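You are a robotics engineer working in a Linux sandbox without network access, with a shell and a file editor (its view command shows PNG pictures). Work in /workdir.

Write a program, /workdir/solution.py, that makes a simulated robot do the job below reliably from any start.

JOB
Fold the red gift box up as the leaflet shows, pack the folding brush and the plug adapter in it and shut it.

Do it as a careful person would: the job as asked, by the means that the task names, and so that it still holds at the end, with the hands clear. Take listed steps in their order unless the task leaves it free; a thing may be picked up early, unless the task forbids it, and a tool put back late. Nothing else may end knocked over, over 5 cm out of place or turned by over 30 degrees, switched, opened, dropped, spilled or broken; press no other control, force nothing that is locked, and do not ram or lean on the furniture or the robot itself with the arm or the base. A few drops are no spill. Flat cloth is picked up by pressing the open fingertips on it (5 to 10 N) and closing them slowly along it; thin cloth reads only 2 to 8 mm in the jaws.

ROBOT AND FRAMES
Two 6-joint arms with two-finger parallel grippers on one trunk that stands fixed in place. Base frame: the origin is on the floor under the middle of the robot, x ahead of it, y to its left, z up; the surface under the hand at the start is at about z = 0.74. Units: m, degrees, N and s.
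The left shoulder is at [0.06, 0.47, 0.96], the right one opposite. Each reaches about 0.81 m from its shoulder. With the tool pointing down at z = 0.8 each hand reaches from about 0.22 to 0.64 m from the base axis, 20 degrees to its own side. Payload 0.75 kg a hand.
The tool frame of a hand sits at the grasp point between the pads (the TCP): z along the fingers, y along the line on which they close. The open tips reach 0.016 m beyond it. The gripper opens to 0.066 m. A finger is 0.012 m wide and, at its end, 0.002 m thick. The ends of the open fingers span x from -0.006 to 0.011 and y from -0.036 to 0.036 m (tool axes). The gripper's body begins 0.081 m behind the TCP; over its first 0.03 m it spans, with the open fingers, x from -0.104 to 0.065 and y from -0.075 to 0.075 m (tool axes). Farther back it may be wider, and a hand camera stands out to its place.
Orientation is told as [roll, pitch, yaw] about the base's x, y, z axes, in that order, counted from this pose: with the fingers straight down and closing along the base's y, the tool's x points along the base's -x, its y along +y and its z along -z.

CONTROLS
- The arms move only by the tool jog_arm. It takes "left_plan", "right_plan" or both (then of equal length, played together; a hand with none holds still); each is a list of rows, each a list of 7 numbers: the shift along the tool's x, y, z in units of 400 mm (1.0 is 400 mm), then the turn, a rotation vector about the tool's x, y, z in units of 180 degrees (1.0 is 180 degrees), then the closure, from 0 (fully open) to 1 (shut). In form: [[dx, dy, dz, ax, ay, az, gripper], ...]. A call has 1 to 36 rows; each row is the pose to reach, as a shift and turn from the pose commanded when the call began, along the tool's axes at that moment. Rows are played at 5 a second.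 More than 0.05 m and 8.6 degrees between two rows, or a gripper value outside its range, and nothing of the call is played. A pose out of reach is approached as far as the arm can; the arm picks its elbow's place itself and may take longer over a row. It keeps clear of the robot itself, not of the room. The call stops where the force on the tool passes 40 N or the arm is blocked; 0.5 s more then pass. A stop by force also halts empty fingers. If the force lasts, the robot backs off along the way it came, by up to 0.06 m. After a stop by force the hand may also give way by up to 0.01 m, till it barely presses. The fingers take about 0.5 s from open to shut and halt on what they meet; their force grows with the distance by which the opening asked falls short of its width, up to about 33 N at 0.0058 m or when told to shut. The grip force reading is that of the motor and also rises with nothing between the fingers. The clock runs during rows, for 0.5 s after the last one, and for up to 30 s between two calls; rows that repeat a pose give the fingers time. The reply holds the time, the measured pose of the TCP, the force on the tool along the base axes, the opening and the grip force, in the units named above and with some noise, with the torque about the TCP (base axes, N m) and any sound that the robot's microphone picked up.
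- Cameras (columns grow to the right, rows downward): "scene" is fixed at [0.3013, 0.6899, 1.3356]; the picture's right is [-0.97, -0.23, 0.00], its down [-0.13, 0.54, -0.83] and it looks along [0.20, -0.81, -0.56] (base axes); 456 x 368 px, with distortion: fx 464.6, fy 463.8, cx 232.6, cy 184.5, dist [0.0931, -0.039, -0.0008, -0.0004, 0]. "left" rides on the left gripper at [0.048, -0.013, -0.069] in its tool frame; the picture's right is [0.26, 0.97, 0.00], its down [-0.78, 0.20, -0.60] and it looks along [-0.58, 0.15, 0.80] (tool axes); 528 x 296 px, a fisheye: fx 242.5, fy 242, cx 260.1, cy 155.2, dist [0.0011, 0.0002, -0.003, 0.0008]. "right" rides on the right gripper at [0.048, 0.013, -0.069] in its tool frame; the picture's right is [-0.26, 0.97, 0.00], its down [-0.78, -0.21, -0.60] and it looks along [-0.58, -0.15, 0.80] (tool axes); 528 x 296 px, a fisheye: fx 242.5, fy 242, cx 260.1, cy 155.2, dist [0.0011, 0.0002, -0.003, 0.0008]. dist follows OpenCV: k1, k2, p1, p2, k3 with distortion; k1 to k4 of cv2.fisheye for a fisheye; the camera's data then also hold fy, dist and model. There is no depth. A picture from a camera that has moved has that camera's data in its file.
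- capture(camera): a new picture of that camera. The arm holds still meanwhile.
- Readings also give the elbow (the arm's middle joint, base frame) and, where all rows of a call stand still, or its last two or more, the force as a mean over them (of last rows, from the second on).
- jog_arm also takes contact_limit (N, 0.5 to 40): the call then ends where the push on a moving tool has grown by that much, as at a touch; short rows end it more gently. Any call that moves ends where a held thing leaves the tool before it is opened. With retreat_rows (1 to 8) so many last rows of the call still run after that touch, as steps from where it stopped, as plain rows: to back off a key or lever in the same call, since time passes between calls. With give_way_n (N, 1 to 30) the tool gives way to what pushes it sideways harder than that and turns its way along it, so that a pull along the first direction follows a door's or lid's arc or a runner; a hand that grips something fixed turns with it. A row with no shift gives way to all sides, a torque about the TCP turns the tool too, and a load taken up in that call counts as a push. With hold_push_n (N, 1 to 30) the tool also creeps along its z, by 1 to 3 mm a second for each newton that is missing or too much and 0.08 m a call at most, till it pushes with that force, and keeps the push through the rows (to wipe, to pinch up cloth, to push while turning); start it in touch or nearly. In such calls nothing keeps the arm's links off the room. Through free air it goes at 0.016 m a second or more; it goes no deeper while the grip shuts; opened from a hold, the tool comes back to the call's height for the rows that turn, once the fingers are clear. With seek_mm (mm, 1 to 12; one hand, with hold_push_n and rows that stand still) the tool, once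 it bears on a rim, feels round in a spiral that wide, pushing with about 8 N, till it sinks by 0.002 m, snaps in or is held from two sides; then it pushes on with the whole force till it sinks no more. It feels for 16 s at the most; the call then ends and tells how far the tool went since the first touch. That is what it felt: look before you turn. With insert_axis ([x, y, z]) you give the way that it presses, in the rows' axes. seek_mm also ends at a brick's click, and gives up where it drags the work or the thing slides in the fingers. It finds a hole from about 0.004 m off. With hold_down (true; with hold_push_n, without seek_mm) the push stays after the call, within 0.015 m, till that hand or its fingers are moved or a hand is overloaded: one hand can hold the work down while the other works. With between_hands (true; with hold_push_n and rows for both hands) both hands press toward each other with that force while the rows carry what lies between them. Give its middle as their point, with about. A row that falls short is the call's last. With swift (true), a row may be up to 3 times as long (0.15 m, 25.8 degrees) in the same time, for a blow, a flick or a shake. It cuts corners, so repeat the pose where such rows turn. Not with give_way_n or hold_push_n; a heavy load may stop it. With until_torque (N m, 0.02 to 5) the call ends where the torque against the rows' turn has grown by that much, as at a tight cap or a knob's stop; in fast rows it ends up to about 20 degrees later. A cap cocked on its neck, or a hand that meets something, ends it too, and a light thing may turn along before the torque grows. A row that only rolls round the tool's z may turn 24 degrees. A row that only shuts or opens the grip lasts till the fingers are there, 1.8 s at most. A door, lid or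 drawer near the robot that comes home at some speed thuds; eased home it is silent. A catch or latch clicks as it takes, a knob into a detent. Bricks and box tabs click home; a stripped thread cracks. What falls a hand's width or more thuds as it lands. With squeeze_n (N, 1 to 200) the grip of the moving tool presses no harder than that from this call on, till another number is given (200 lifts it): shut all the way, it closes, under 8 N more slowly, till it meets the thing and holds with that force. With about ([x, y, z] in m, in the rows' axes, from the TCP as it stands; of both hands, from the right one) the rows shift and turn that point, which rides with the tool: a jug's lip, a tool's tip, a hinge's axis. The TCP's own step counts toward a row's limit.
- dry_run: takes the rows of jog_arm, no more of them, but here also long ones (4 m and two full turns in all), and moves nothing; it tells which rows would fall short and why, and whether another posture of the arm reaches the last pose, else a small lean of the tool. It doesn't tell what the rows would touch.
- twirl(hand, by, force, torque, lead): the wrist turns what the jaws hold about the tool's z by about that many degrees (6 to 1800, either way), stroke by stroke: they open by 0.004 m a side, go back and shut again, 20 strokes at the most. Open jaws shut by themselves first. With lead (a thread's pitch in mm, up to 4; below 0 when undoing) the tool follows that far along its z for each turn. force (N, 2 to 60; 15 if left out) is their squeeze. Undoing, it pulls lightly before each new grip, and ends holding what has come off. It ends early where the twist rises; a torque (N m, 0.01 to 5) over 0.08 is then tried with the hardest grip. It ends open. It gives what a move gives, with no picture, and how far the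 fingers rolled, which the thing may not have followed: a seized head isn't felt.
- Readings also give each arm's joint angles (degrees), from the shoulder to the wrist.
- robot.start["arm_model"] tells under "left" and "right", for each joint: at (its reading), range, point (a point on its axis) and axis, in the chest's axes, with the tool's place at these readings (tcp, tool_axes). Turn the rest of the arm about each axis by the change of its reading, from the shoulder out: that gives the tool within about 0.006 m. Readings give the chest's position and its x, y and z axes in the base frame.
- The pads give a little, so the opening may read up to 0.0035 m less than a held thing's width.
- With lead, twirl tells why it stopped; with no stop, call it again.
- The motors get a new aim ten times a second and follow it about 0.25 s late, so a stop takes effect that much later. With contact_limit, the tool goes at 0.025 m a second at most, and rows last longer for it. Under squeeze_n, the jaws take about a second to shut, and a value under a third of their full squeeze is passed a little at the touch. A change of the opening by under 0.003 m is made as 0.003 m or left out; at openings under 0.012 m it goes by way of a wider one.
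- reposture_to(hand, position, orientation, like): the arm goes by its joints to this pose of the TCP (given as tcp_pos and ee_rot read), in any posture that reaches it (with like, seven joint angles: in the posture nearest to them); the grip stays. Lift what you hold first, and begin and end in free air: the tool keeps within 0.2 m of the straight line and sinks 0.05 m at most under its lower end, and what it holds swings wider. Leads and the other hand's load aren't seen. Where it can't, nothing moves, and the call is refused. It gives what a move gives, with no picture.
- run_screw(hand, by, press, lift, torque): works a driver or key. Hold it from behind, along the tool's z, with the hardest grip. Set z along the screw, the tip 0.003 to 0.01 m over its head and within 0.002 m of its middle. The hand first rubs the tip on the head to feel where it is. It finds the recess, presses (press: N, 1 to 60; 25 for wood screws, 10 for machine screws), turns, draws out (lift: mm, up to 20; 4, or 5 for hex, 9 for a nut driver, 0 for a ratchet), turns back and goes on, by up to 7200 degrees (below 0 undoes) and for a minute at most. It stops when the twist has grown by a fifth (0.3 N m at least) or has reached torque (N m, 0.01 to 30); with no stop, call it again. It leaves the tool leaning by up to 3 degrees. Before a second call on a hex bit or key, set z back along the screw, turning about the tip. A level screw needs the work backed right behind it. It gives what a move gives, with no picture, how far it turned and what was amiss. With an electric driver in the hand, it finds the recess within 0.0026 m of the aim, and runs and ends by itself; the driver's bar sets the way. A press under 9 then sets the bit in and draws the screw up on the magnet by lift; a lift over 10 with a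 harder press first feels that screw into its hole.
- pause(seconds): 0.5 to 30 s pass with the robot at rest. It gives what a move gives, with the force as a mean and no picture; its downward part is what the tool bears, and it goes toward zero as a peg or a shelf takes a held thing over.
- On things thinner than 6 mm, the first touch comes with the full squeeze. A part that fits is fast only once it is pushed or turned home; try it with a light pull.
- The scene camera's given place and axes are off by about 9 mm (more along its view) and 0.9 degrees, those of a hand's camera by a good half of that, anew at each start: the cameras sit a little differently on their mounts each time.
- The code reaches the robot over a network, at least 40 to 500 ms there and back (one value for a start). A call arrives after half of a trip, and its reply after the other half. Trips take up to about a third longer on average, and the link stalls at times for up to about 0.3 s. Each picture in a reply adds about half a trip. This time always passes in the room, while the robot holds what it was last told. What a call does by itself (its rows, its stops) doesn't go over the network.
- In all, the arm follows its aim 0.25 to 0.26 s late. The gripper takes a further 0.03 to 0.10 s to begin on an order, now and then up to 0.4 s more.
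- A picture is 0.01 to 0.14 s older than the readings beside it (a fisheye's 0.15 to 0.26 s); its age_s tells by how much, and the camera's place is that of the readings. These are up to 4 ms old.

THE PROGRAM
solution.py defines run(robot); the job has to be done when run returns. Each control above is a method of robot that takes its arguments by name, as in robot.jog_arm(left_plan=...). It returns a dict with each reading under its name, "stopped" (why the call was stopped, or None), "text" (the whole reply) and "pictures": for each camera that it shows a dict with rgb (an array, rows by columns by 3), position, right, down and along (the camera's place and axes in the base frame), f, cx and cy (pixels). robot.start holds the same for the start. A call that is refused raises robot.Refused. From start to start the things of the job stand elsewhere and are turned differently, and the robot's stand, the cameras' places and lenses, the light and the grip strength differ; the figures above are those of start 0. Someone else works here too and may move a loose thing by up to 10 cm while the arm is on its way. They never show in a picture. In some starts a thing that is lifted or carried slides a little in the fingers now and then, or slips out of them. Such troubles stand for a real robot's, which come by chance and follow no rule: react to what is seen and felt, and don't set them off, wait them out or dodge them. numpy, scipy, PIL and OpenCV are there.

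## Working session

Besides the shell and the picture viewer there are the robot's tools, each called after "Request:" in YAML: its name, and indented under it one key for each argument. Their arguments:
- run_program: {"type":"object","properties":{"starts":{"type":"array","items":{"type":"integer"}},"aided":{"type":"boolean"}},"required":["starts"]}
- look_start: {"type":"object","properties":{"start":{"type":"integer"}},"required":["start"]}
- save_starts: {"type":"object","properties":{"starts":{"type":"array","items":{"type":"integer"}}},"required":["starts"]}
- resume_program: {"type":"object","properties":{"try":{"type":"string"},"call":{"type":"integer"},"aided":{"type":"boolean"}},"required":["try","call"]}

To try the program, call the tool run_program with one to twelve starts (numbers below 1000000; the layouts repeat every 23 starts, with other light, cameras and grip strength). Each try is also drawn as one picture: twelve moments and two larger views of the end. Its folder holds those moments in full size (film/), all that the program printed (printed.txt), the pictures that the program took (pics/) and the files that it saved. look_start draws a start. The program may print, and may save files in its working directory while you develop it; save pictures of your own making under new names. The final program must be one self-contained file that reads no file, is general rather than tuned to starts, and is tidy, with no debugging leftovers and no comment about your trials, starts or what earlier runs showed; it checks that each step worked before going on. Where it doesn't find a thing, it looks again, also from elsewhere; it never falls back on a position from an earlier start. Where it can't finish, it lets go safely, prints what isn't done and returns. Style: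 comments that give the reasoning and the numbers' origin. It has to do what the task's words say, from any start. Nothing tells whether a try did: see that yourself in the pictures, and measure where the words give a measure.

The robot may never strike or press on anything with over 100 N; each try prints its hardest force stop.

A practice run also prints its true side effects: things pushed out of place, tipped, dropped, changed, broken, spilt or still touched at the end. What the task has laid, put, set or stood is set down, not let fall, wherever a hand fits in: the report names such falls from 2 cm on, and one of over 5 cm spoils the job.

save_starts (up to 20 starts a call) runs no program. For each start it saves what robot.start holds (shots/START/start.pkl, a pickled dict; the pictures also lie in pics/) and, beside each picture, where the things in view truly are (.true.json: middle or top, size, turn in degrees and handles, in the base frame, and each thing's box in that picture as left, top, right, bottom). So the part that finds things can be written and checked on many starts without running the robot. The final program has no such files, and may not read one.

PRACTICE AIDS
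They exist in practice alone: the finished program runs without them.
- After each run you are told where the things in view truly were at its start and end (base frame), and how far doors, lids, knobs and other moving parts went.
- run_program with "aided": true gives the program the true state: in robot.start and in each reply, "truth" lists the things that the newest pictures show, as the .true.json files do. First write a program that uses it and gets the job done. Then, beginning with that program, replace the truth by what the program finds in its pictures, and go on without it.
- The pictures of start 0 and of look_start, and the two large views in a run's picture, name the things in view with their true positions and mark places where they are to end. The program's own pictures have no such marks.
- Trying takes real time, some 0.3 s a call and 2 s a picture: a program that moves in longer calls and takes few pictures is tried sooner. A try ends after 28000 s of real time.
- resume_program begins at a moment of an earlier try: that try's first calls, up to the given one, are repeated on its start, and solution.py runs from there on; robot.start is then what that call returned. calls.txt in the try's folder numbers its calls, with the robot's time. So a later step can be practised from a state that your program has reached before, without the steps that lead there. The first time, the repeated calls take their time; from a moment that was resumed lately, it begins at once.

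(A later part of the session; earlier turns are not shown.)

```bash
cd /workdir; cat explib.py
```

```text
def ready(b,s):
    C=pickle.load(open('/workdir/cal6.pkl','rb'))
    for a in b.arms: a.err=C[s,a.hand]; b.sync(a,a.q)
    L,R=b.arms
    b.swing(L,L.ik(pose(p=[.33,.33,1.0])@turn(2,-40)@DOWN))
def reach(b,a,T,gap=None):
    G=a.goal
    if G[2,3]<.86: b.go(a,move(0,0,1000*(.87-G[2,3]))@G)
    U=move(0,0,max(0,1000*(.87-T[2,3])))@T
    b.swing(a,a.ik(U),gap=gap); b.sync(a,a.aim); b.go(a,T,hold=1)
def best(a,f,**cands):
    import itertools
    out=[]
    for v in itertools.product(*cands.values()):
        k=dict(zip(cands,v)); out.append((float(a.slack(a.ik(f(**k)))),k))
    out.sort(key=lambda x:-x[0]); print('best',out[:3]); return out[0][1]
def shut(b,a,T,push,n=10):
    for i in range(6):
        g=a.gap; b.go(a,T,push=push,gap=0,hold=4,squeeze_n=n)
        if abs(a.gap-g)<1.5 or a.gap<4: break
def ratchet(b,a,name,along,goal,leans=(0,),L=57,top=50,keep=False):
    k=best(a,lambda **k:straddle(hinge(b.true,name),np.linspace(-3,top,8),at=(-4,along,0),**k),spin=(1,-1),lean=leans)
    H=hinge(b.true,name); m=min(8,(66-L)/2); W=L+2*m
    def P(roll,gap,out=0,up=0): return straddle(H,roll,gap,at=(out,along,up),**k)
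    reach(b,a,P(-2.6,W,-m,25),W)
    b.go(a,P(-2.6,W,-m,0),step=.008); b.go(a,P(-2.6,W,-m,0),push=10,hold=1); b.tell(a,'press')
    for stroke in range(4):
        r=-2.6 if stroke==0 else 0
        shut(b,a,P(r,(L-3,L-10,20,10)[stroke],1.5),10); b.tell(a,'grip'); g=a.gap
        if keep and g<10: return k
        rel=90 if g<10 else 2.6 if stroke==0 else np.degrees(np.arccos(min(1,(g+3)/L)))
        t1=min(top,goal-rel); done=goal-rel<=top or g<10
        b.go(a,*[P(t,g,1.5 if g>10 else -1.5,0 if g>10 else 4) for t in np.linspace(0,t1,10)],push=8 if g>10 else 2,hold=25); b.tell(a,'rolled')
        if done: break
        b.go(a,P(t1,66,1.5),push=8,gap=66,hold=3)
        b.go(a,*[P(t,66,0) for t in np.linspace(t1,0,10)],push=8); b.tell(a,'back')
    t2=max(0,0.6*(rel+t1)-90)
    b.go(a,*[P(t,g,-1.5,4) for t in np.linspace(t1,t2,8)])
    b.go(a,P(t2,40,-12,4),gap=40,hold=6,squeeze_n=200); b.go(a,P(t2,40,-12,70)); b.tell(a,'off')
def pinch(box,name,at,spin=1,lean=0,z=(1,0)):
    """pinch panel at flat point at (mm; tips there), fingers pointing along flat direction z"""
    R=np.array([np.cross(Z*spin,np.r_[z,0]),Z*spin,np.r_[z,0]]).T
    return box.frames()[name]@move(*at,1.5)@pose(R)@turn(1,lean)@move(-3,0,-16)
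def ear(b,a,name,goal=150,r=38,depth=13):
    B=b.true; side=PANELS[name][0]; sx=1 if side=='sideR' else -1; sy=1 if 'B' in name else -1
    def P(e,spin,s=88): return pinch(B.copy(**{side:s,name:e}),name,(sx*(146.5-depth),sy*(63.2+r)),spin,z=(-sx,0))
    e0=B.v[name]
    k=best(a,lambda spin:np.array([P(e,spin) for e in np.linspace(e0,goal,10)]),spin=(1,-1))
    T=P(e0,**k); T[:3,3]+=apply(P(e0,s=B.v[side],**k),mm(3,0,16))-apply(T,mm(3,0,16))
    reach(b,a,move(0,0,25)@T,26); b.go(a,T,step=.008); b.tell(a,'around')
    shut(b,a,T,0,8); b.tell(a,'pinched')
    b.go(a,P(e0,**k),step=.005,push=1); b.tell(a,'up')
    for e1,e2 in((e0,60),(60,110),(110,goal)):
        b.go(a,*[P(e,**k) for e in np.linspace(e1,e2,8)],push=1,hold=25*(e2==goal)); b.tell(a,'turned')
    b.go(a,*[P(e,**k) for e in np.linspace(goal,90,8)],push=1); b.tell(a,'back')
    b.go(a,P(90,**k),gap=20,hold=4,squeeze_n=200); b.go(a,move(0,0,35)@a.goal); b.tell(a,'off')
def poke(a,p,tilt=0,az=None,spin=0):
    """both fingertips at p, the hand leaning back towards its shoulder"""
    if az is None: d=np.asarray(p)-a.shoulder; az=np.degrees(np.arctan2(d[1],d[0]))
    corner=3 if tilt==0 else {0:9,180:-3}.get(spin,3); side={90:-6,270:6}.get(spin,0)
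    return pose(p=p)@turn(2,az)@turn(1,-tilt)@DOWN@turn(2,spin)@move(-corner,-side,-16)
def hold(b,a,at,tilt=25,gap=40,push=6):
    T=poke(a,apply(b.true.F,mm(*at,3)),tilt)
    reach(b,a,move(0,0,15)@T,gap); b.go(a,T,step=.008); b.go(a,T,push=push,hold=1); b.tell(a,'hold')
def away(b,a):
    b.go(a,move(0,0,max(0,(.9-a.goal[2,3])*1000))@a.goal); s=np.sign(a.shoulder[1])
    b.swing(a,a.ik(pose(p=[.33,.33*s,1.0])@turn(2,-40*s)@DOWN))
def drag(b,a,at,goal,tilt=0,az=None):
    B=b.true; T0=poke(a,apply(B.F,mm(*at,3)),tilt,az); G=inv(B.F)@T0
    reach(b,a,move(0,0,15)@T0,66); b.go(a,T0,step=.008); b.go(a,T0,push=6,hold=1)
    T1=B.copy(x=goal[0],y=goal[1],yaw=goal[2]).F@G
    b.go(a,T1,push=unit(T1[:3,3]-T0[:3,3])*3-6*Z,step=.012,degrees=3); b.tell(a,'dragged'); b.go(a,move(0,0,20)@T1)
def drag(b,a,at,goal,tilt=0,az=None):
    B=b.true; T0=poke(a,apply(B.F,mm(*at,3)),tilt,az); G=inv(B.F)@T0
    reach(b,a,move(0,0,15)@T0,66); b.go(a,T0,step=.008); b.go(a,T0,push=6,hold=1)
    T1=B.copy(x=goal[0],y=goal[1],yaw=goal[2]).F@G
    b.go(a,T1,push=unit(T1[:3,3]-T0[:3,3])*3-6*Z,step=.012,degrees=3); b.tell(a,'dragged'); b.go(a,move(0,0,20)@T1)
def cup(B,keys,spin,n=6):
    out=[];gaps=[]
    for k0,k1 in zip(keys,keys[1:]):
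        for t in np.linspace(0,1,n+1)[1:]:
            f,r,i,rho,g=np.array(k0)*(1-t)+np.array(k1)*t
            p=apply(inv(B.F)@B.copy(front=f,rim=r,inner=i).frames()['inner'],mm(0,-130.5-44,0))*1000
            H=B.F@move(*p)@turn(2,-90)
            out.append(straddle(H,-rho,g,spin=spin)); gaps.append(g)
    return np.array(out),np.array(gaps)
WALLS=['sideL','sideR','earFL','earFR','earBL','earBR']
def find_hold(b,a,work,gaps,ats,gap=10):
    import itertools
    B=b.true; card=card_points(B,WALLS); H=hand_points(gap); out=[]
    for at,tilt,az,spin in itertools.product(ats,(15,25,35),(-130,-110,-90,-70,-50),(0,90,180,270)):
        T=poke(a,apply(B.F,mm(*at,3)),tilt,az*np.sign(a.shoulder[1]),spin)
        s=a.slack(a.ik(np.array([T,move(0,0,60)@T])))
        if s<8: continue
        P=apply(T,H); c=hand_distance(T[None],gap,card).min(); t=(P[:len(HULL),2].min()-TABLE)*1000
        out.append((min(hand_distance(work,gaps,P).min(),c+15,t+10),c,t,at,tilt,az,spin,T))
    out.sort(key=lambda x:-x[0]); print('holds',[(round(float(o[0])),round(float(o[1])),round(o[2]))+o[3:-1] for o in out[:6]]); return out[0][-1]
def hold_at(b,a,T,gap=10,push=8):
    reach(b,a,move(0,0,15)@T,gap); b.go(a,T,step=.008); b.go(a,T,push=push,hold=1); b.tell(a,'hold')
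def cup(B,keys,spin,n=6,s=44):
    out=[];gaps=[]
    for k0,k1 in zip(keys,keys[1:]):
        for t in np.linspace(0,1,n+1)[1:]:
            f,r,i,rho,free=np.array(k0)*(1-t)+np.array(k1)*t
            fr=B.copy(front=f,rim=r,inner=i).frames(); p=apply(fr['inner'],mm(0,-130.5-s,0))
            h=apply(inv(fr['front']),p)[2]*1000; g=min(64,(h+free)/np.cos(np.radians(rho-(90-f))))
            H=B.F@move(*apply(inv(B.F),p)*1000)@turn(2,-90)
            out.append(straddle(H,-rho,g,spin=spin)); gaps.append(g)
    return np.array(out),np.array(gaps)
def overbend(b,a,name,goal=151,r=47,along=0,push=12):
    B=b.true; H=hinge(B,name)@move(0,0,-1.5)
    def P(s,spin):
        p=apply(turn(1,-s),mm(r,0,-1.5))*1000
        return straddle(H,0,40,spin=spin,at=(p[0]-40,along,p[2]))
    k=best(a,lambda spin:np.array([P(s,spin) for s in (60,90,120,150)]),spin=(1,-1))
    s0=B.v[name]-10
    reach(b,a,move(0,0,25)@P(s0,**k),40); b.go(a,P(s0,**k))
    b.go(a,*[P(s,**k) for s in np.linspace(s0,135,10)]); b.tell(a,'135')
    n=(H@turn(1,-goal))[:3,2]
    b.go(a,P(goal,**k),push=push*n,step=.003,hold=30); b.tell(a,'pressed')
    b.go(a,*[P(s,**k) for s in np.linspace(135,75,8)]); b.go(a,move(0,0,30)@a.goal); b.tell(a,'off')
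def ratchet_rim(b,a,top=50):
    name='rim'; L=63.5; along=0
    k=best(a,lambda **k:straddle(hinge(b.true,name),np.linspace(-3,top,8),at=(-4,along,0),**k),spin=(1,-1))
    H=hinge(b.true,name)
    def P(roll,gap,out=0,up=0): return straddle(H,roll,gap,at=(out,along,up),**k)
    reach(b,a,P(-7,66,3,30),66)
    b.go(a,P(-7,66,3,5),step=.008,hold=1); b.tell(a,'down')
    b.go(a,P(-7,66,-10,5),push=-4*H[:3,0],step=.003,hold=1); b.tell(a,'slid')
    d=apply(inv(H),a.now[:3,3])-apply(inv(H),P(-7,66,-2.5,5)[:3,3]); H=H@pose(p=[d[0],0,0]); print(d*1000)
    b.go(a,P(-7,66,-2.5,5),hold=1); b.tell(a,'eased')
    b.go(a,P(-2.6,66,-2.5,0),push=3,step=.003,degrees=1.5); b.go(a,a.goal,push=14,hold=1); b.tell(a,'press')
    for stroke in range(4):
        r=-2.6 if stroke==0 else 0
        shut(b,a,P(r,(L,L-10,20,10)[stroke],(-1,0,0,0)[stroke]),14 if stroke==0 else 10,8 if stroke==0 else 10); b.tell(a,'grip'); g=a.gap
        if g<10: return k
        b.go(a,*[P(t,g,-1) for t in np.linspace(0,top,10)],push=10,hold=25); b.tell(a,'rolled')
        b.go(a,P(top,66,-1),push=8,gap=66,hold=3)
        b.go(a,*[P(t,66,-3) for t in np.linspace(top,0,10)],push=8); b.tell(a,'back')
def curl(b,a,name,along,goal=158,D=58,r=32,push=10):
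    H=hinge(b.true,name)
    def key(w,r):
        p=apply(move(0,0,-1.5)@turn(1,-w),mm(r,0,-1.5))*1000; d=np.array([p[0]+D,p[2]])
        return np.degrees(np.arctan2(d[1],d[0])),np.linalg.norm(d)
    w0=b.true.v[name]; ws=np.linspace(100,goal,14); keys=[(0,66),(15,66),(28,66)]+[key(w,r) for w in ws]
    k=best(a,lambda **k:straddle(H,np.linspace(0,36,5),at=(-D,along,0),**k),spin=(1,-1))
    def P(roll,gap,up=0): return straddle(H,roll,gap,at=(-D,along,up),**k)
    reach(b,a,move(-4*H[0,0]*0,0,0)@P(0,66,65),66); b.go(a,P(0,66),step=.008); b.go(a,P(0,66),push=push,hold=1); b.tell(a,'press')
    g=np.minimum([x[1] for x in keys],66); T=np.array([P(x[0],y) for x,y in zip(keys,g)]); print(np.array(keys).T)
    b.play(a,a.ik(T[:9]),gap=g[:9],push=push,hold=1); b.tell(a,'half')
    b.play(a,a.ik(T[9:]),gap=g[9:],push=push,hold=30); b.tell(a,'curled')
    b.play(a,a.ik(T[::-1]),gap=g[::-1],push=push); b.go(a,P(0,66,70)); b.tell(a,'off')
def ratchet2(b,a,name,at,L,goal=100,top=45,keep=False,push=14,sq=8):
    H=hinge(b.true,name); along=apply(inv(H)@b.true.frames()[PANELS[name][0]],mm(*at,0))[1]*1000
    k=best(a,lambda **k:straddle(H,np.linspace(-3,top,8),at=(-4,along,0),**k),spin=(1,-1))
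    m=min(8,(66-L)/2); W=L+2*m
    def P(roll,gap,out=0,up=0): return straddle(H,roll,gap,at=(out,along,up),**k)
    reach(b,a,P(-2.8,W,-m,25),W)
    b.go(a,P(-2.8,W,-m,0),step=.008); b.go(a,a.goal,push=push,hold=1); b.tell(a,'press')
    for stroke in range(5):
        r=-2.8 if stroke==0 else 0
        shut(b,a,P(r,(L+3,L-5,20,10,10)[stroke],-3),push,sq); b.tell(a,'grip'); g=a.gap
        if g<10: break
        b.go(a,*[P(t,g,-3) for t in np.linspace(r,top,14)],push=push,hold=20); b.tell(a,'rolled')
        b.go(a,P(top,66,-3),push=8,gap=66,hold=3)
        b.go(a,*[P(t,66,-3) for t in np.linspace(top,0,10)],push=8); b.tell(a,'back')
    if keep: return k
    b.go(a,*[P(t,g,-1.5,4) for t in np.linspace(0,goal-88,10)],push=2,hold=25); b.tell(a,'root')
    b.go(a,P(0,g,-3,2)); b.go(a,P(0,50,-8,2),gap=50,hold=6,squeeze_n=200); b.go(a,P(0,50,-8,70)); b.tell(a,'off')
def carry(b,a,goal):
    B=b.true; k=best(a,lambda spin:straddle(B.F@move(0,-50,25)@turn(2,-90),0,26,spin=spin)[None],spin=(1,-1))
    T=straddle(B.F@move(0,-50,25)@turn(2,-90),0,26,**k)
    reach(b,a,move(0,0,50)@T,26); b.go(a,T); shut(b,a,T,0,10)
    T1=B.copy(x=goal[0],y=goal[1],yaw=goal[2]).F@inv(B.F)@T
    b.go(a,T1,hold=2); b.tell(a,'carried'); b.go(a,T1,gap=26,hold=4,squeeze_n=200); b.go(a,move(0,0,70)@T1)
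def thing(b,name):
    for t in b.things:
        if t['name']==name: return t
def item_frame(t):
    return pose(p=[t['centre'][0],t['centre'][1],TABLE])@turn(2,t['yaw']+(90 if 'adapter' in t['name'] else 0))
def grip(lean,roll,spin): return move(0,0,5)@turn(1,lean)@turn(0,roll)@turn(2,spin)@DOWN@move(-3,0,-16)
def pack(b,name,at,width):
    import itertools
    b.picture(); I=item_frame(thing(b,name)); B=b.true; out=[]
    card=card_points(B,[n for n in PANELS if n!='base'])
    for a,lean,roll,spin,flip in itertools.product(b.arms,range(-40,41,5),(-6,0,6),(0,180),(0,180)):
        G=grip(lean,roll,spin); T=I@G; P=B.F@move(*at,3)@turn(2,flip)@G
        s=min(a.slack(a.ik(np.array([T,move(0,0,40)@T]))),a.slack(a.ik(np.array([P,move(0,0,80)@P]))))
        if s<8: continue
        c=hand_distance(np.array([P,move(0,0,30)@P]),width+6,card).min()
        out.append((abs(lean)+2*abs(roll)-min(c,8)*5,c,s,a.hand,lean,roll,spin,flip,a,T,P))
    out.sort(key=lambda x:x[0]); print([o[:8] for o in out[:3]]); a,T,P=out[0][-3:]
    reach(b,a,move(0,0,30)@T,66); b.go(a,T,hold=1); b.tell(a,'around'); shut(b,a,T,0,15); b.tell(a,'grip')
    b.go(a,move(0,0,40)@T); b.swing(a,a.ik(move(0,0,130)@T@move(0,0,-20))); b.swing(a,a.ik(move(0,0,130)@P)); b.sync(a,a.aim); b.tell(a,'over')
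    b.go(a,move(0,0,1)@P,hold=1); b.tell(a,'down'); b.go(a,a.goal,gap=width+7,hold=4,squeeze_n=200); b.go(a,move(0,0,110)@P); b.picture(a)
    print(thing(b,name),apply(inv(b.true.F),thing(b,name)['centre'])*1000); away(b,a)
def recrease(b,a,goal=116):
    B=b.true; f0=B.v['flap']
    def P(f,spin): return pinch(B.copy(flap=f),'flap',(0,246.6+12),spin,z=(0,-1))
    k=best(a,lambda spin:np.array([P(f,spin) for f in np.linspace(f0,goal,8)]),spin=(1,-1))
    T=P(f0,**k); reach(b,a,T@move(0,0,-55),30); b.go(a,T); shut(b,a,T,0,10); b.tell(a,'pinched')
    b.go(a,*[P(f,**k) for f in np.linspace(f0,goal,14)],hold=25); b.tell(a,'bent')
    b.go(a,*[P(f,**k) for f in np.linspace(goal,68,7)]); b.go(a,a.goal,gap=30,hold=4,squeeze_n=200); b.go(a,a.goal@move(0,0,-55)); b.tell(a,'off')
def both(b,paths,gap=None,push=(0.,0.),step=.012,hold=0):
    b.together([(a,a.ik(np.array(p)),gap,f) for a,p,f in zip(b.arms,paths,push)],hold)
def wingtip(B,k,d,w,off=0,tilt=50,spin=0):
    fr=B.frames()['wingR' if k>0 else 'wingL']; p=apply(fr,mm(k*(87+w),123.8+d,-off))
    return poke(None,p,tilt,B.v['yaw']+(180 if k>0 else 0),spin)
def recrease(b,a,goal=116):
    B=b.true; f0=B.v['flap']
    def P(f,spin,lean): return pinch(B.copy(flap=f),'flap',(-spin*lean*.8,246.6+14),spin,lean,z=(0,-1))
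    k=best(a,lambda **k:np.array([P(f,**k) for f in np.linspace(f0,goal,8)]),spin=(1,-1),lean=(-20,0,20))
    T=P(f0,**k); print(apply(inv(B.F),T[:3,3])*1000,(inv(B.F)@T)[:3,2]); reach(b,a,T@move(0,0,-55),30); b.go(a,T); shut(b,a,T,0,10); b.tell(a,'pinched')
    b.go(a,*[P(f,**k) for f in np.linspace(f0,goal,14)],hold=25); b.tell(a,'bent')
    b.go(a,*[P(f,**k) for f in np.linspace(goal,68,7)]); b.go(a,a.goal,gap=30,hold=4,squeeze_n=200); b.go(a,a.goal@move(0,0,-55)); b.tell(a,'off')
def clamp(b,a,roll=35,x=0):
    B=b.true
    def P(spin,gap): return straddle(B.F@move(x,-63,50)@turn(2,-90),-roll,gap,spin=spin,at=(-gap*np.cos(np.radians(roll))/2-3,0,0))
    k=best(a,lambda spin:P(spin,24)[None],spin=(1,-1)); T=P(gap=24,**k)
    reach(b,a,T@move(0,0,-35),36); b.go(a,T); shut(b,a,T,1,8); b.tell(a,'clamped')
def corner_cup(B,back,lid,spin,phi=65,g=28,emin=40,emax=85,x=0):
    beta=back+lid; e=np.clip(beta-90+phi/2,emin,emax); A=e-(beta-90)
    s=min(20,g*np.sin(np.radians(A))/np.sin(np.radians(phi)))
    p=apply(inv(B.F)@B.copy(back=back,lid=lid,flap=phi).frames()['flap'],mm(x,246.6+s,0))*1000
    return straddle(B.F@move(*p)@turn(2,90),e-90,g,spin=spin)
def wing_cup(B,k,back,lid,wing,spin,d=92,w=25,g=45,rho=36,off=0,top=158):
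    fr=B.copy(back=back,lid=lid,wingR=wing,wingL=wing).frames()
    p=apply(inv(fr['lid'])@fr['wingR' if k>0 else 'wingL'],mm(k*(87+w),123.8+d,-off))*1000
    lam=np.clip(top-back-lid,0,55)
    # frame: x across the wing crease (outward), z the lid's outer normal
    H=fr['lid']@move(*p)@pose(np.array([[k,0,0],[0,-k,0],[0,0,-1]]).T)
    return H@turn(1,rho)@turn(0,k*lam)@turn(2,-90*spin)@DOWN@move(-3,-spin*g/2,-16)
def wingtip(B,k,back,lid,wing,d=88,w=27,off=0,tilt=72,az=15,spin=0):
    fr=B.copy(back=back,lid=lid,wingR=wing,wingL=wing).frames()['wingR' if k>0 else 'wingL']; p=apply(fr,mm(k*(87+w),123.8+d,-off))
    return pose(p=p)@turn(2,B.v['yaw']+(180+az if k>0 else -az))@turn(1,-tilt)@DOWN@turn(2,spin)@move(-3,0,-16)
def rewing(b,a,name,goal=121):
    B=b.true; f0=B.v[name]; k=1 if name=='wingR' else -1; card=card_points(B,[n for n in PANELS if n!=name]); out=[]
    def P(f,spin,lean): return pinch(B.copy(**{name:f}),name,(k*(87+17),123.8+68),spin,lean,z=(-k,0))
    for spin in(1,-1):
        for lean in range(-40,41,10):
            T=np.array([P(f,spin,lean) for f in np.linspace(f0,goal,8)])
            out.append((round(float(a.slack(a.ik(T)))),round(float(hand_distance(T,8,card).min())),spin,lean))
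    print(out); _,_,spin,lean=max(out,key=lambda o:min(o[0],3*o[1]))
    T=P(f0,spin,lean); reach(b,a,T@move(0,0,-50),26); b.go(a,T); shut(b,a,T,0,10); b.tell(a,'pinched')
    b.go(a,*[P(f,spin,lean) for f in np.linspace(f0,goal,12)],hold=25); b.tell(a,'bent')
    b.go(a,*[P(f,spin,lean) for f in np.linspace(goal,75,7)]); b.go(a,a.goal,gap=26,hold=4,squeeze_n=200); b.go(a,a.goal@move(0,0,-50)); b.tell(a,'off')
def crease_lid(b):
    L,R=b.arms; clamp(b,R,48); B=b.true
    keys=[(30,0),(41,0),(65,0),(88,0),(88,28),(70,58),(55,82),(40,106)]
    k=best(L,lambda spin:np.array([corner_cup(B,*q,spin) for q in keys]),spin=(1,-1))
    reach(b,L,corner_cup(B,*keys[0],**k),28)
    for k0,k1 in zip(keys,keys[1:]):
        b.go(L,*[corner_cup(B,*q,**k) for q in np.linspace(k0,k1,7)[1:]]); b.tell(L,str(k1))
    b.wait(5); b.tell(L,'held')
    b.go(L,*[corner_cup(B,*q,**k) for q in np.linspace(keys[-1],(45,45),9)[1:]]); b.go(L,L.goal@move(0,0,-40)); b.picture(); b.tell(L,'off')
    away(b,L); b.go(R,R.goal,gap=40,hold=4,squeeze_n=200); b.go(R,R.goal@move(0,0,-40)); away(b,R); b.picture(); print(brief(b.true)); b.mark('lid')

def raise_back(b,k):
    L,R=b.arms
    B=b.true; G=L.now; H=hinge(B,'back')@move(0,0,-1.5); p=apply(inv(H),apply(G,mm(3,0,16)))
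    def P(f,psi=0):
        tip=apply(H@turn(1,-f),p+mm(min(3,f/3),0,0)); T=H@turn(1,-psi)@inv(H)@G; T[:3,3]+=tip-apply(T,mm(3,0,16)); return T
    W=np.array([P(f) for f in (0,30,60,75,95)]+[P(30,35),P(30,50),move(0,0,70)@P(55)]); print('slack',L.slack(L.ik(W)))
    Th=find_hold(b,R,W,3,[(x,y) for x in(-30,0,30) for y in (10,25)])
    hold_at(b,R,Th)
    b.go(L,*[P(f) for f in np.linspace(0,94,30)],hold=25); b.tell(L,'raised')
    b.go(L,*[P(f) for f in np.linspace(94,55,10)],*[P(f,s) for f,s in np.linspace((55,0),(42,52),12)],hold=25); b.tell(L,'reflap')
    b.go(L,*[P(44,s) for s in np.linspace(48,15,6)]); b.go(L,L.goal,gap=40,hold=5,squeeze_n=200); b.go(L,L.goal@move(0,0,-70)); b.tell(L,'off')
    away(b,L); b.go(R,R.goal@move(0,0,-40)); away(b,R); b.picture(); print(brief(b.true)); b.mark('back')
def corner_cup(B,back,lid,phi,spin,g=26,emin=40,emax=80,x=0):
    beta=back+lid; e=np.clip(beta-90+phi/2,emin,emax); A=e-(beta-90)
    s=min(20+max(0,phi-60)/6,g*np.sin(np.radians(A))/np.sin(np.radians(phi)))
    p=apply(inv(B.F)@B.copy(back=back,lid=lid,flap=phi).frames()['flap'],mm(x,246.6+s,0))*1000
    return straddle(B.F@move(*p)@turn(2,90),e-90,g,spin=spin)
def crease_lid(b):
    L,R=b.arms; clamp(b,R,42); B=b.true; f=B.v['flap']+5
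    keys=[(30,0,f),(65,0,f),(88,0,f),(88,20,f),(80,27,85),(65,43,118),(45,72,118),(25,98,118)]; push=[0,0,1,5,8,10,10]
    k=best(L,lambda spin:np.array([corner_cup(B,*q,spin) for q in keys]),spin=(1,-1))
    reach(b,L,corner_cup(B,*keys[0],**k),26)
    for k0,k1,p in zip(keys,keys[1:],push):
        b.go(L,*[corner_cup(B,*q,**k) for q in np.linspace(k0,k1,7)[1:]],push=p); b.tell(L,str(k1))
    b.wait(5); b.tell(L,'held')
    b.go(L,*[corner_cup(B,*q,**k) for q in np.linspace(keys[-1],(46,52,70),9)[1:]]); b.go(L,L.goal@move(0,0,-40)); b.picture(); b.tell(L,'off')
    away(b,L); b.go(R,R.goal,gap=44,hold=4,squeeze_n=200); b.go(R,R.goal@move(0,0,-40)); away(b,R); b.picture(); print(brief(b.true)); b.mark('lid')
def flapcup(B,k,back,lid,rho,spin,phi=54,s=8,g=64,xu=47.5,up=0):
    fr=B.copy(back=back,lid=lid,flap=phi).frames()['flap']
    H=fr@move(k*xu,246.6+s,-up)@pose(np.array([[k,0,0],[0,-k,0],[0,0,-1]]).T)
    return straddle(H,-rho,g,spin=spin)
def two_tips(U,W,ahead,spin):
    """pose and gap with the pads' end edges at U and W, pointing as near to `ahead` as they let it"""
    y=unit(U-W)*spin; z=unit(ahead-y*(ahead@y))
    return pose(np.array([np.cross(y,z),y,z]).T,(U+W)/2)@move(-3,0,-16),np.linalg.norm(U-W)*1000
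def lidcup(B,k,back,lid,out,spin,az=0,phi=54,s=8,d=88,n=36,xu=47.5,xw=86,up=0,g=64):
    fr=B.copy(back=back,lid=lid,flap=phi).frames(); Fi=inv(B.F)
    U=apply(Fi@fr['flap'],mm(k*xu,246.6+s,-up)); W=apply(Fi@fr['lid'],mm(0,123.8+d,1.5+n))
    dx=(xw+out-xu)/1000; W=U+k*dx*X+unit((W-U)*[0,1,1])*np.sqrt((g/1000)**2-dx*dx)
    ahead=np.array([-k*np.cos(np.radians(az)),np.sin(np.radians(az)),-.8])
    return B.F@two_tips(U,W,ahead,spin)[0]
def light_crease(b,keys=((30,0),(65,0),(88,0),(88,20),(80,32),(66,50))):
    L,R=b.arms; clamp(b,R,42); B=b.true; f=B.v['flap']+5
    k=best(L,lambda spin:np.array([corner_cup(B,*q,f,spin) for q in keys]),spin=(1,-1))
    reach(b,L,corner_cup(B,*keys[0],f,**k),26)
    for k0,k1,p in zip(keys,keys[1:],[0,0,1,3,3]):
        b.go(L,*[corner_cup(B,*q,f,**k) for q in np.linspace(k0,k1,7)[1:]],push=p); b.tell(L,str(k1))
    b.wait(5); b.tell(L,'held')
    b.go(L,*[corner_cup(B,*q,f,**k) for q in np.linspace(keys[-1],(50,22),9)[1:]]); b.go(L,L.goal@move(0,0,-40)); b.picture(); b.tell(L,'off')
    away(b,L); b.go(R,R.goal,gap=44,hold=4,squeeze_n=200); b.go(R,R.goal@move(0,0,-40)); away(b,R); b.picture(); print(brief(b.true)); b.mark('lid')
def _grid(poly,step=12):
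    poly=np.array(poly,np.float32); lo,hi=poly.min(0),poly.max(0)
    g=np.stack(np.meshgrid(*[np.arange(a+step/2,b-step/3,step) for a,b in zip(lo,hi)]),-1).reshape(-1,2)
    return np.array([p for p in g if cv2.pointPolygonTest(poly,(float(p[0]),float(p[1])),False)>0]).reshape(-1,2)/1000
GRID={n:np.vstack([RIMS[n][0][::3],_grid(PANELS[n][3])]) for n in PANELS}
def card_points(box,names=PANELS):
    fr=box.frames(); return np.vstack([apply(fr[n],np.c_[GRID[n],np.full(len(GRID[n]),.0015)]) for n in names])
def reach(b,a,T,gap=None):
    o=b.arms[1-b.arms.index(a)]; pts=np.vstack([card_points(b.true),apply(o.goal,hand_points(o.gap))]); g=a.gap if gap is None else max(gap,a.gap)
    out=[]
    for h0 in(0,40,90,150):
        for h1 in(0,40,90,150):
            A,Bq=move(0,0,h0)@a.goal,move(0,0,h1)@T
            q=np.vstack([a.ik(polyline([a.goal,A],.015,5)),np.linspace(a.ik(A),a.ik(Bq),30),a.ik(polyline([Bq,T],.015,5))])
            if not a.slack(q)>0: continue
            d=hand_distance(a.fk(q),g,pts); ends=min(d[0],d[-1])
            out.append((min(d.min(),25,ends-1)-(h0+h1)/100,d.min(),h0,h1,A,Bq))
    _,d,h0,h1,A,Bq=max(out,key=lambda o:o[0]); print('route',a.hand,round(float(d)),h0,h1)
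    if h0: b.go(a,A)
    b.swing(a,a.ik(Bq),gap=gap); b.sync(a,a.aim)
    if h1: b.go(a,T,hold=1)
def away(b,a):
    s=np.sign(a.shoulder[1]); reach(b,a,pose(p=[.33,.33*s,1.0])@turn(2,-40*s)@DOWN)
def light_crease(b,keys=((30,0),(65,0),(88,0),(89,18),(89,32),(78,42),(68,50))):
    L,R=b.arms; clamp(b,R,42); B=b.true; f=B.v['flap']+5
    k=best(L,lambda spin:np.array([corner_cup(B,*q,f,spin,g=18) for q in keys]),spin=(1,-1))
    reach(b,L,corner_cup(B,*keys[0],f,g=18,**k),18)
    for k0,k1,p in zip(keys,keys[1:],[0,0,1,3,3,3]):
        b.go(L,*[corner_cup(B,*q,f,g=18,**k) for q in np.linspace(k0,k1,7)[1:]],push=p); b.tell(L,str(k1))
    b.wait(5); b.tell(L,'held')
    b.go(L,*[corner_cup(B,*q,f,g=18,**k) for q in np.linspace(keys[-1],(45,22),9)[1:]]); b.go(L,L.goal@move(0,0,-40)); b.picture(); b.tell(L,'off')
    away(b,L); b.go(R,R.goal,gap=44,hold=4,squeeze_n=200); b.go(R,R.goal@move(0,0,-40)); away(b,R); b.picture(); print(brief(b.true)); b.mark('lid')
def tuck(B,lid,phi,over,lean,spin,x=15,s=33,g=62,off=0):
    fr=B.copy(back=90,lid=lid,flap=phi).frames(); Fi=inv(B.F)
    W=apply(Fi@fr['flap'],mm(x,246.6+s,-off))
    Lf=Fi@fr['lid']; n=-Lf[:3,2]; h=(W-Lf[:3,3])@n-over/1000   # height of W over the lid's top
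    c=np.clip(-h/(g/1000),-1,1); U=W+g/1000*(c*n-np.sqrt(1-c*c)*Lf[:3,1])
    y=unit(U-W); down=np.cross(y,X); ahead=down*np.cos(np.radians(lean))-X*np.sin(np.radians(lean))
    return B.F@move(0,0,6*abs(np.sin(np.radians(lean))))@two_tips(U,W,ahead,spin)[0]
def backstop(B,y,tilt,az,spin,x=-10):
    return B.F@move(x,y,35)@turn(2,-az)@turn(1,-tilt)@DOWN@turn(2,spin)@move(-3,0,-16)
TK=[(60,45,25),(60,70,15),(60,95,5),(60,112,2),(63,112,0),(66,110,0),(70,105,0),(74,101,0)]
def reach(b,a,T,gap=None):
    import itertools
    o=b.arms[1-b.arms.index(a)]; pts=np.vstack([card_points(b.true),apply(o.goal,hand_points(o.gap))]); g=a.gap if gap is None else gap
    def ways(T,g):
        out=[]; d0=hand_distance(T[None],g,pts)[0]
        for back,up in((0,0),(0,50),(50,0),(50,50),(0,110),(90,0),(60,110)):
            A=move(0,0,up)@T@move(0,0,-back); P=polyline([T,A],.01,5); q=a.ik(P); d=hand_distance(P,g,pts)
            if a.slack(q)>0 and d.min()>min(d0,8)-1.5: out.append((back+up,A,q[-1]))
        return out
    out=[]
    for (c0,A,qa),(c1,Bq,qb) in itertools.product(ways(a.goal,a.gap),ways(T,g)):
        for h in(0,70,150):
            m=(qa+qb)/2
            if h: m=a.ik(move(0,0,h)@a.fk(m))
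            q=np.vstack([np.linspace(qa,m,16),np.linspace(m,qb,16)])
            if not a.slack(q)>0: continue
            d=hand_distance(a.fk(q),max(g,a.gap),pts).min()
            out.append((min(d,25)-(c0+c1+h)/100,d,c0,c1,h,A,m,qb))
    _,d,c0,c1,h,A,m,qb=max(out,key=lambda o:o[0]); print('route',a.hand,round(float(d)),c0,c1,h)
    if d<10: raise Trouble('no route')
    if c0: b.go(a,A)
    if h: b.swing(a,m)
    b.swing(a,qb,gap=gap); b.sync(a,a.aim)
    if c1: b.go(a,T,hold=1)
def backcup(B,lid,lean,spin,x=-35,d=48,g=60,y=68,up=0):
    U=apply(inv(B.F)@B.copy(back=90,lid=lid).frames()['lid'],mm(x,123.8+d,0)); dy=y/1000-U[1]
    W=U+[0,dy,-np.sqrt((g/1000)**2-dy*dy)]; down=np.cross(unit(W-U),X)
    return B.F@move(0,up*.5,up)@two_tips(U,W,down*np.cos(np.radians(lean))+X*np.sin(np.radians(lean)),spin)[0]@move(0,0,-6*np.tan(np.radians(lean))*.7)
```

```bash
cd /workdir; cat devrun.py; echo ------; cat exp2.py; echo ------; cat mk.sh solution.py; echo -----; cat lib.py dev.py mont.py
```

```text
# dev helpers that are prepended to experiments
import pickle,os,sys,traceback,time
np.set_printoptions(linewidth=200,suppress=True,precision=1)
NAMES={'lid':'lid','lid flap':'flap','back wall':'back','left lid wing':'wingL','right lid wing':'wingR','left front ear':'earFL','right front ear':'earFR','left back ear':'earBL','right back ear':'earBR','left side':'sideL','right side':'sideR','front wall':'front','wall top':'rim','inner wall':'inner'}
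PIV={'lid':(0,123.8),'flap':(0,246.6),'back':(0,66.5),'wingL':(-87,185.5),'wingR':(87,185.5),'earFL':(-120.7,-63.2),'earFR':(120.7,-63.2),'earBL':(-120.7,63.2),'earBR':(120.7,63.2),'sideL':(-91.5,0),'sideR':(91.5,0),'front':(0,-66.5),'rim':(0,-123.5),'inner':(0,-130.5)}
def truth_box(things,old=None):
    T={t['name'].replace('red gift box ',''):t for t in things}
    B=old.copy() if old else Box(0,0,0); parts={NAMES[k]:t for k,t in T.items() if k in NAMES}
    for n,t in parts.items(): B.v[n]=t['now']
    t=T.get('red gift box')
    if t: B.v.update(x=t['centre'][0],y=t['centre'][1],yaw=t['yaw'])
    if 'inside' in T: B.v['yaw']=T['inside']['yaw']
    if old and abs(wrap(B.v['yaw']-old.v['yaw']))>135: B.v['yaw']=wrap(B.v['yaw']+180)
    def known(n): return n=='base' or (n in parts and known(PANELS[n][0]))
    use=[n for n in parts if known(PANELS[n][0])]
    if use:
        x0=np.array([B.v['x'],B.v['y'],B.v['yaw']])
        def res(x):
            fr=B.copy(x=x[0],y=x[1],yaw=x[2]).frames()
            return np.r_[np.concatenate([(apply(fr[n],mm(*PIV[n],1.5))-parts[n]['pivot'])[:2]*1000 for n in use]),(x-x0)*([1000,1000,1] if t else [1,1,.01])]
        x=least_squares(res,x0).x; B.v.update(x=x[0],y=x[1],yaw=x[2])
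    B.seen=set(parts); B.lift=(t['centre'][2]-.7415,t.get('tilt')) if t else None
    return B
def brief(B):
    return '(%.4f %.4f %.1f) '%(B.v['x'],B.v['y'],B.v['yaw'])+' '.join('%s%s%.0f'%(n,'=' if n in getattr(B,'seen',PANELS) else '~',B.v[n]) for n in PANELS if n!='base' and abs(B.v[n])>1.5 and not(n[:3] in('ear','sid') and abs(B.v[n]-88.5)<2.6))+(' UP%.0f,%s'%(B.lift[0]*1000,B.lift[1]) if getattr(B,'lift',None) and (B.lift[0]>.001 or B.lift[1]) else '')
class DevBody(Body):
    def __init__(s,robot):
        super().__init__(robot); s.calls=0; s.log=[]; s.things=robot.start.get('truth',[]); s._tb=None; s._old=None; s.mem={}
    def call(s,control,**k):
        r=super().call(control,**k); s.calls+=1
        if 'truth' in r: s.things=r['truth']; s._old=s._tb or s._old; s._tb=None
        s.log.append(dict(control=control,r={k:v for k,v in r.items() if k!='pictures'},aim=[a.aim for a in s.arms],q=[a.q for a in s.arms]))
        for l in r['text'].split('\n'):
            if any(w in l for w in('sound','heard','click','thud')): print('   ',s.calls,'SOUND',l)
        return r
    def picture(s,arm=None):
        p=super().picture(arm); s.log[-1]['pic']={k:(v.hand if k=='arm' and v else v) for k,v in p.items()}; return p
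    @property
    def true(s):
        if s._tb is None: s._tb=truth_box(s.things,s._old)
        return s._tb
    def tell(s,a,tag=''):
        F=inv(s.true.F); T=F@a.now; D=F@a.goal
        print(s.calls,tag,a.hand[0],'tip',apply(T,mm(0,0,16))*1000,'off',(T[:3,3]-D[:3,3])*1000,'%.1f'%apart(T,D)[1],'F',F[:3,:3]@a.force,'gap %.1f'%a.gap,brief(s.true))
    def mark(s,name):
        rb,lg=s.robot,s.log; s.robot=None; s.log=[]
        pickle.dump(s,open('ck_%s_%d.pkl'%(name,s.calls),'wb')); s.robot,s.log=rb,lg; print('MARK',name,s.calls)
def run(robot):
    if robot.start['time_s']>0.5: b=pickle.load(open('/workdir/resume.pkl','rb')); b.robot=robot
    else: b=DevBody(robot)
    try: body(b,robot.start['time_s']>0.5)
    except Exception: traceback.print_exc(file=sys.stdout)
    finally: pickle.dump(b.log,open('log.pkl','wb'))
------
def body(b,resumed):
    L,R=b.arms
    B=b.true; print(brief(B)); phi=B.v['flap']
    def P(k,*q,**v): return lidcup(B,k,*q,-k,15,phi=phi,**v)
    both(b,[[P(k,90,63,o) for o in(5,11,17,22)] for k in(1,-1)],hold=1)
    b.go(R,P(-1,90,63,22,up=25)); b.tell(L,'free')
    reach(b,R,backcup(B,62,20,-1,d=53,up=12),60); b.go(R,backcup(B,62,20,-1,d=53),step=.004,hold=1); b.picture(); b.tell(R,'stop')
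    b.go(L,P(1,90,63,22,up=25)); b.picture(); b.tell(L,'free'); b.mark('stop')
    B=b.true
    def P(l,f,o,s=33,**v): return tuck(B,l,f,o,28,1,s=s,x=20,**v)
    keys=[(60,45,25,33),(60,70,15,33),(60,95,5,33),(60,112,2,33),(63,112,0,33),(66,110,0,33),(71,104,0,28)]
    reach(b,L,P(*keys[0],off=4),62)
    for k0,k1 in zip(keys,keys[1:]):
        b.go(L,*[P(*q) for q in np.linspace(k0,k1,6)[1:]],hold=1,push=(2*B.F[:3,1]*(k1[1]>80)-3*Z*(k1[2]<1))); b.picture(); b.tell(L,str(k1))
    b.go(L,move(0,0,30)@L.goal,gap=66); b.picture(); b.tell(L,'off'); b.mark('tucked')
    away(b,R); B=b.true
    def Q(l): return poke(L,apply(B.copy(lid=l).frames()['lid'],mm(15,123.8+108,0)),28)
    b.go(L,move(0,0,20)@L.goal,gap=0); reach(b,L,Q(B.v['lid']-5),0)
    for l in(80,86,90,92):
        b.go(L,Q(l),push=4,step=.004,hold=2); b.picture(); b.tell(L,str(l))
    b.wait(5); away(b,L); b.wait(20); b.picture(); b.tell(L,'end')
------
cat src/geo.py src/arm.py $(ls src/x_*.py 2>/dev/null) devrun.py "$@" > devlib.py
python3 -c "import ast;ast.parse(open('devlib.py').read())"
cat > solution.py <<'F'
import sys,shutil
sys.path.insert(0,'/workdir'); sys.dont_write_bytecode=True
shutil.copy('/workdir/devlib.py','devlib_used.py')
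import devlib
def run(robot): devlib.run(robot)
F
import sys,shutil
sys.path.insert(0,'/workdir'); sys.dont_write_bytecode=True
shutil.copy('/workdir/devlib.py','devlib_used.py')
import devlib
def run(robot): devlib.run(robot)
-----
from dev import *
import time
for f in ['src/arm.py']+sorted(glob.glob('src/x_*.py')): exec(compile(open(f).read(),f,'exec'))
np.set_printoptions(linewidth=200,suppress=True,precision=2)
import sys,json,pickle,glob; sys.path.insert(0,'src')
from geo import *
from PIL import Image
def load_pic(f):
    p=json.load(open(f.replace('.png','.json'))); p['rgb']=np.array(Image.open(f).convert('RGB')); return p
def start(s): return pickle.load(open(f'shots/{s}/start.pkl','rb'))
def truth(s):
    T={}
    for c in ['scene','left','right']:
        for t in json.load(open(f'shots/{s}/pics/000_{c}.true.json'))['things']: T.setdefault(t['name'],t)
    return T
def box_true(T):
    b=T['red gift box']; a=np.radians(b['yaw']); c=np.array(b['centre']); c[2]=0.74
    if 'red gift box lid flap' in T:
        v=np.array(T['red gift box lid flap']['pivot'])-b['centre']; a=np.arctan2(-v[0],v[1])
    return pose(rotation([0,0,a]),c)
def ortho(p,T,F,xr,yr,res,z=0):
    # picture resampled on plane z of frame F; rows = -x, cols = -y
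    xs=np.arange(xr[1],xr[0],-res); ys=np.arange(yr[1],yr[0],-res)
    U,V=np.meshgrid(xs,ys,indexing='ij'); P=np.stack([U,V,np.full_like(U,z)],-1)
    uv=project(p,apply(inv(T)@F,P)).astype(np.float32)
    return cv2.remap(p['rgb'],uv[...,0],uv[...,1],cv2.INTER_CUBIC)
import sys
from PIL import Image, ImageDraw
def mont(files,out,cols=2,scale=1.5):
    ims=[Image.open(f).convert('RGB') for f in files]
    w=int(max(i.width for i in ims)*scale); h=int(max(i.height for i in ims)*scale)
    W=Image.new('RGB',(w*cols,h*((len(ims)+cols-1)//cols)))
    d=ImageDraw.Draw(W)
    for j,(im,f) in enumerate(zip(ims,files)):
        W.paste(im.resize((int(im.width*scale),int(im.height*scale)),Image.LANCZOS),((j%cols)*w,(j//cols)*h))
        d.text(((j%cols)*w+3,(j//cols)*h+3),f.split('/')[-1],fill=(0,255,255))
    W.save(out)
if __name__=='__main__':
    mont(sys.argv[3:],'v/a.png',int(sys.argv[1]),float(sys.argv[2]))
```

```bash
cd /workdir; for r in 029 034 037 040 055 056 060; do echo "== $r"; f=$(ls runs/${r}_start8/devlib_used.py 2>/dev/null); [ -n "$f" ] && awk '/^def body/{p=1} p' $f; done
```

```text
== 029
def body(b,resumed):
    L,R=b.arms
    hold(b,L,(0,190),25); b.picture()
    overbend(b,R,'sideL'); b.picture(); overbend(b,R,'sideR',goal=153); b.picture(R); away(b,L)
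    drag(b,R,(0,-20),(.355,-.09,0),10); b.picture(R)
    hold(b,L,(0,200),20)
    ear(b,R,'earFL'); b.picture(R); ear(b,R,'earFR'); b.picture(R); b.picture(); away(b,L)
    drag(b,R,(0,0),(.35,-.06,0),15); b.picture(R)
    hold(b,R,(0,-150),20)
    ear(b,L,'earBL'); b.picture(L); away(b,L)
    drag(b,R,(0,0),(.29,-.03,0),15); b.picture(R)
    hold(b,R,(0,-150),20)
    ear(b,L,'earBR'); b.picture(L); away(b,L)
    drag(b,R,(0,0),(.33,-.08,0),15); b.picture(R); b.picture(); b.tell(R)
    b.mark('earsB')
== 034
def body(b,resumed):
    L,R=b.arms
    b.go(R,move(0,0,100)@R.goal)
    k=ratchet_rim(b,R); b.mark('rimpinch')
    B=b.true; G=R.now; H=hinge(B,'front')@move(0,0,-1.5); p=apply(inv(H),apply(G,mm(3,0,16)))
    def P(f):
        tip=apply(H@turn(1,-f),p); T=H@turn(1,-f*0.12)@inv(H)@G; T[:3,3]+=tip-apply(T,mm(3,0,16)); return T
    Th=find_hold(b,L,np.array([P(f) for f in (0,30,60,75,92)]+[move(0,0,70)@P(60)]),3,[(x,y) for x in(-30,0,30) for y in (10,25)])
    hold_at(b,L,Th)
    b.go(R,*[P(f) for f in np.linspace(0,90,22)],hold=25); b.tell(R,'raised')
    b.go(R,*[P(f) for f in np.linspace(90,60,8)]); b.go(R,R.goal,gap=50,hold=5,squeeze_n=200); b.go(R,move(0,0,75)@R.goal); b.tell(R,'off'); b.picture(); b.mark('front')
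== 037
def body(b,resumed):
    L,R=b.arms
    b.picture(R); B=b.true; k=dict(spin=-1); print(brief(B))
    keys=[(39,30,7,28,30),(80,40,7,28,20),(82,66,10,28,10),(84,83,15,25,4),(86,90,25,14,3),(88,95,35,0,3),(88,95,50,0,4),(88,95,64,0,4)]
    T,g=cup(B,keys[:1]*2,**k); b.go(R,move(0,-20,45)@T[0],gap=g[0]); b.go(R,move(0,-10,0)@T[0])
    for j in range(len(keys)-1):
        T,g=cup(B,keys[j:j+2],n=6,s=(44,44,44,45,47,49,50)[j],**k); b.play(R,R.ik(T),gap=g,hold=2,push=3*(j>1)); b.tell(R,str(keys[j+1]))
        print(apply(inv(B.F)@T[-1],mm(3,g[-1]/2,16))*1000,g[-1])
        if j==2: b.go(L,L.goal@move(0,0,-40)); away(b,L)
    def Q(y,z,gap): return straddle(B.F@move(0,y,z)@turn(2,-90),0,gap,**k)
    b.go(R,Q(-41,6,31),gap=31,step=.003,push=3,hold=2); b.tell(R,'down'); b.mark('down')
    for gap in (25,20,16,12.5):
        b.go(R,Q(-69.5+gap,6,gap),gap=gap,step=.004,hold=3); b.tell(R,'gap')
    shut(b,R,R.goal,0,12); b.tell(R,'squeezed'); b.mark('squeezed')
    b.go(R,R.goal,gap=14,hold=6,squeeze_n=200); b.tell(R,'eased')
    b.go(R,R.goal,gap=64,hold=6,squeeze_n=200); b.go(R,move(0,0,110)@R.goal); b.tell(R,'off'); b.picture(R); b.picture(); b.mark('rolled')
== 040
def body(b,resumed):
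    L,R=b.arms; B=b.true.copy(x=.3348,y=-.0589,yaw=-.6); k=dict(spin=-1)
    def Q(y,z,gap): return straddle(B.F@move(0,y,z)@turn(2,-90),0,gap,**k)
    b.go(R,Q(-41,9,31))
    for gap in (25,20,16,12.5):
        try: b.go(R,Q(-69.5+gap,9,gap),gap=gap,step=.004,hold=3)
        except Trouble as e: print(e)
        b.tell(R,'gap')
    b.mark('closed')
    shut(b,R,R.goal,0,6); b.tell(R,'squeezed'); G=R.goal
    for d,f in((2,5),(4,10),(5,15),(5,22)):
        b.go(R,move(0,0,-d)@G,push=f,step=.002,hold=3); b.tell(R,'down')
    b.go(R,R.goal,gap=64,hold=6,squeeze_n=200); b.tell(R,'eased')
    b.go(R,move(0,0,80)@R.goal); b.tell(R,'off'); b.picture(R); b.mark('rolled')
== 055
def body(b,resumed):
    L,R=b.arms
    ratchet2(b,L,'wingL',(-87,202),50,goal=133); b.picture(L); b.mark('wingL')
    away(b,L); carry(b,R,(.345,-.15,3)); away(b,R); b.picture()
    ratchet2(b,L,'wingR',(87,202),50,goal=133); b.picture(L); b.mark('wingR')
    away(b,L); carry(b,R,(.33,-.06,8)); away(b,R); b.picture()
    k=ratchet2(b,L,'flap',(0,246.6),48.4,keep=True); b.mark('flap')
    raise_back(b,k)
    pack(b,'plug adapter',(40,-20),38)
    pack(b,'folding brush',(-8,28),41)
    b.picture(); b.mark('packed')
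    crease_lid(b)
    carry(b,R,(.37,-.02,90)); away(b,R); b.picture(); b.mark('turned')
== 056
def body(b,resumed):
    L,R=b.arms
    raise_back(b,None)
    pack(b,'plug adapter',(40,-20),38)
    pack(b,'folding brush',(-8,28),41)
    b.picture(); b.mark('packed')
    crease_lid(b)
    carry(b,R,(.37,-.02,90)); away(b,R); b.picture(); b.mark('turned')
== 060
def body(b,resumed):
    L,R=b.arms
    light_crease(b)
    carry(b,R,(.36,-.02,90)); away(b,R); b.picture(); b.mark('turned')
    B=b.true; print(brief(B)); phi=B.v['flap']; b0,l0=B.v['back'],B.v['lid']
    def P(k,*q,**v): return lidcup(B,k,*q,-k,15,phi=phi,**v)
    for a,k in((L,1),(R,-1)):
        T=P(k,b0-10,l0,22,up=0); reach(b,a,T,64); b.tell(a,'at')
    keys=[(b0-10,l0,22),(b0,l0,22),(60,27,22),(70,35,22),(70,35,0),(78,45,0),(86,54,0),(89,60,0)]
    for k0,k1 in zip(keys,keys[1:]):
        both(b,[[P(k,*q) for q in np.linspace(k0,k1,8)[1:]] for k in(1,-1)],hold=1); b.picture(); b.tell(L,str(k1))
    b.mark('in')
```

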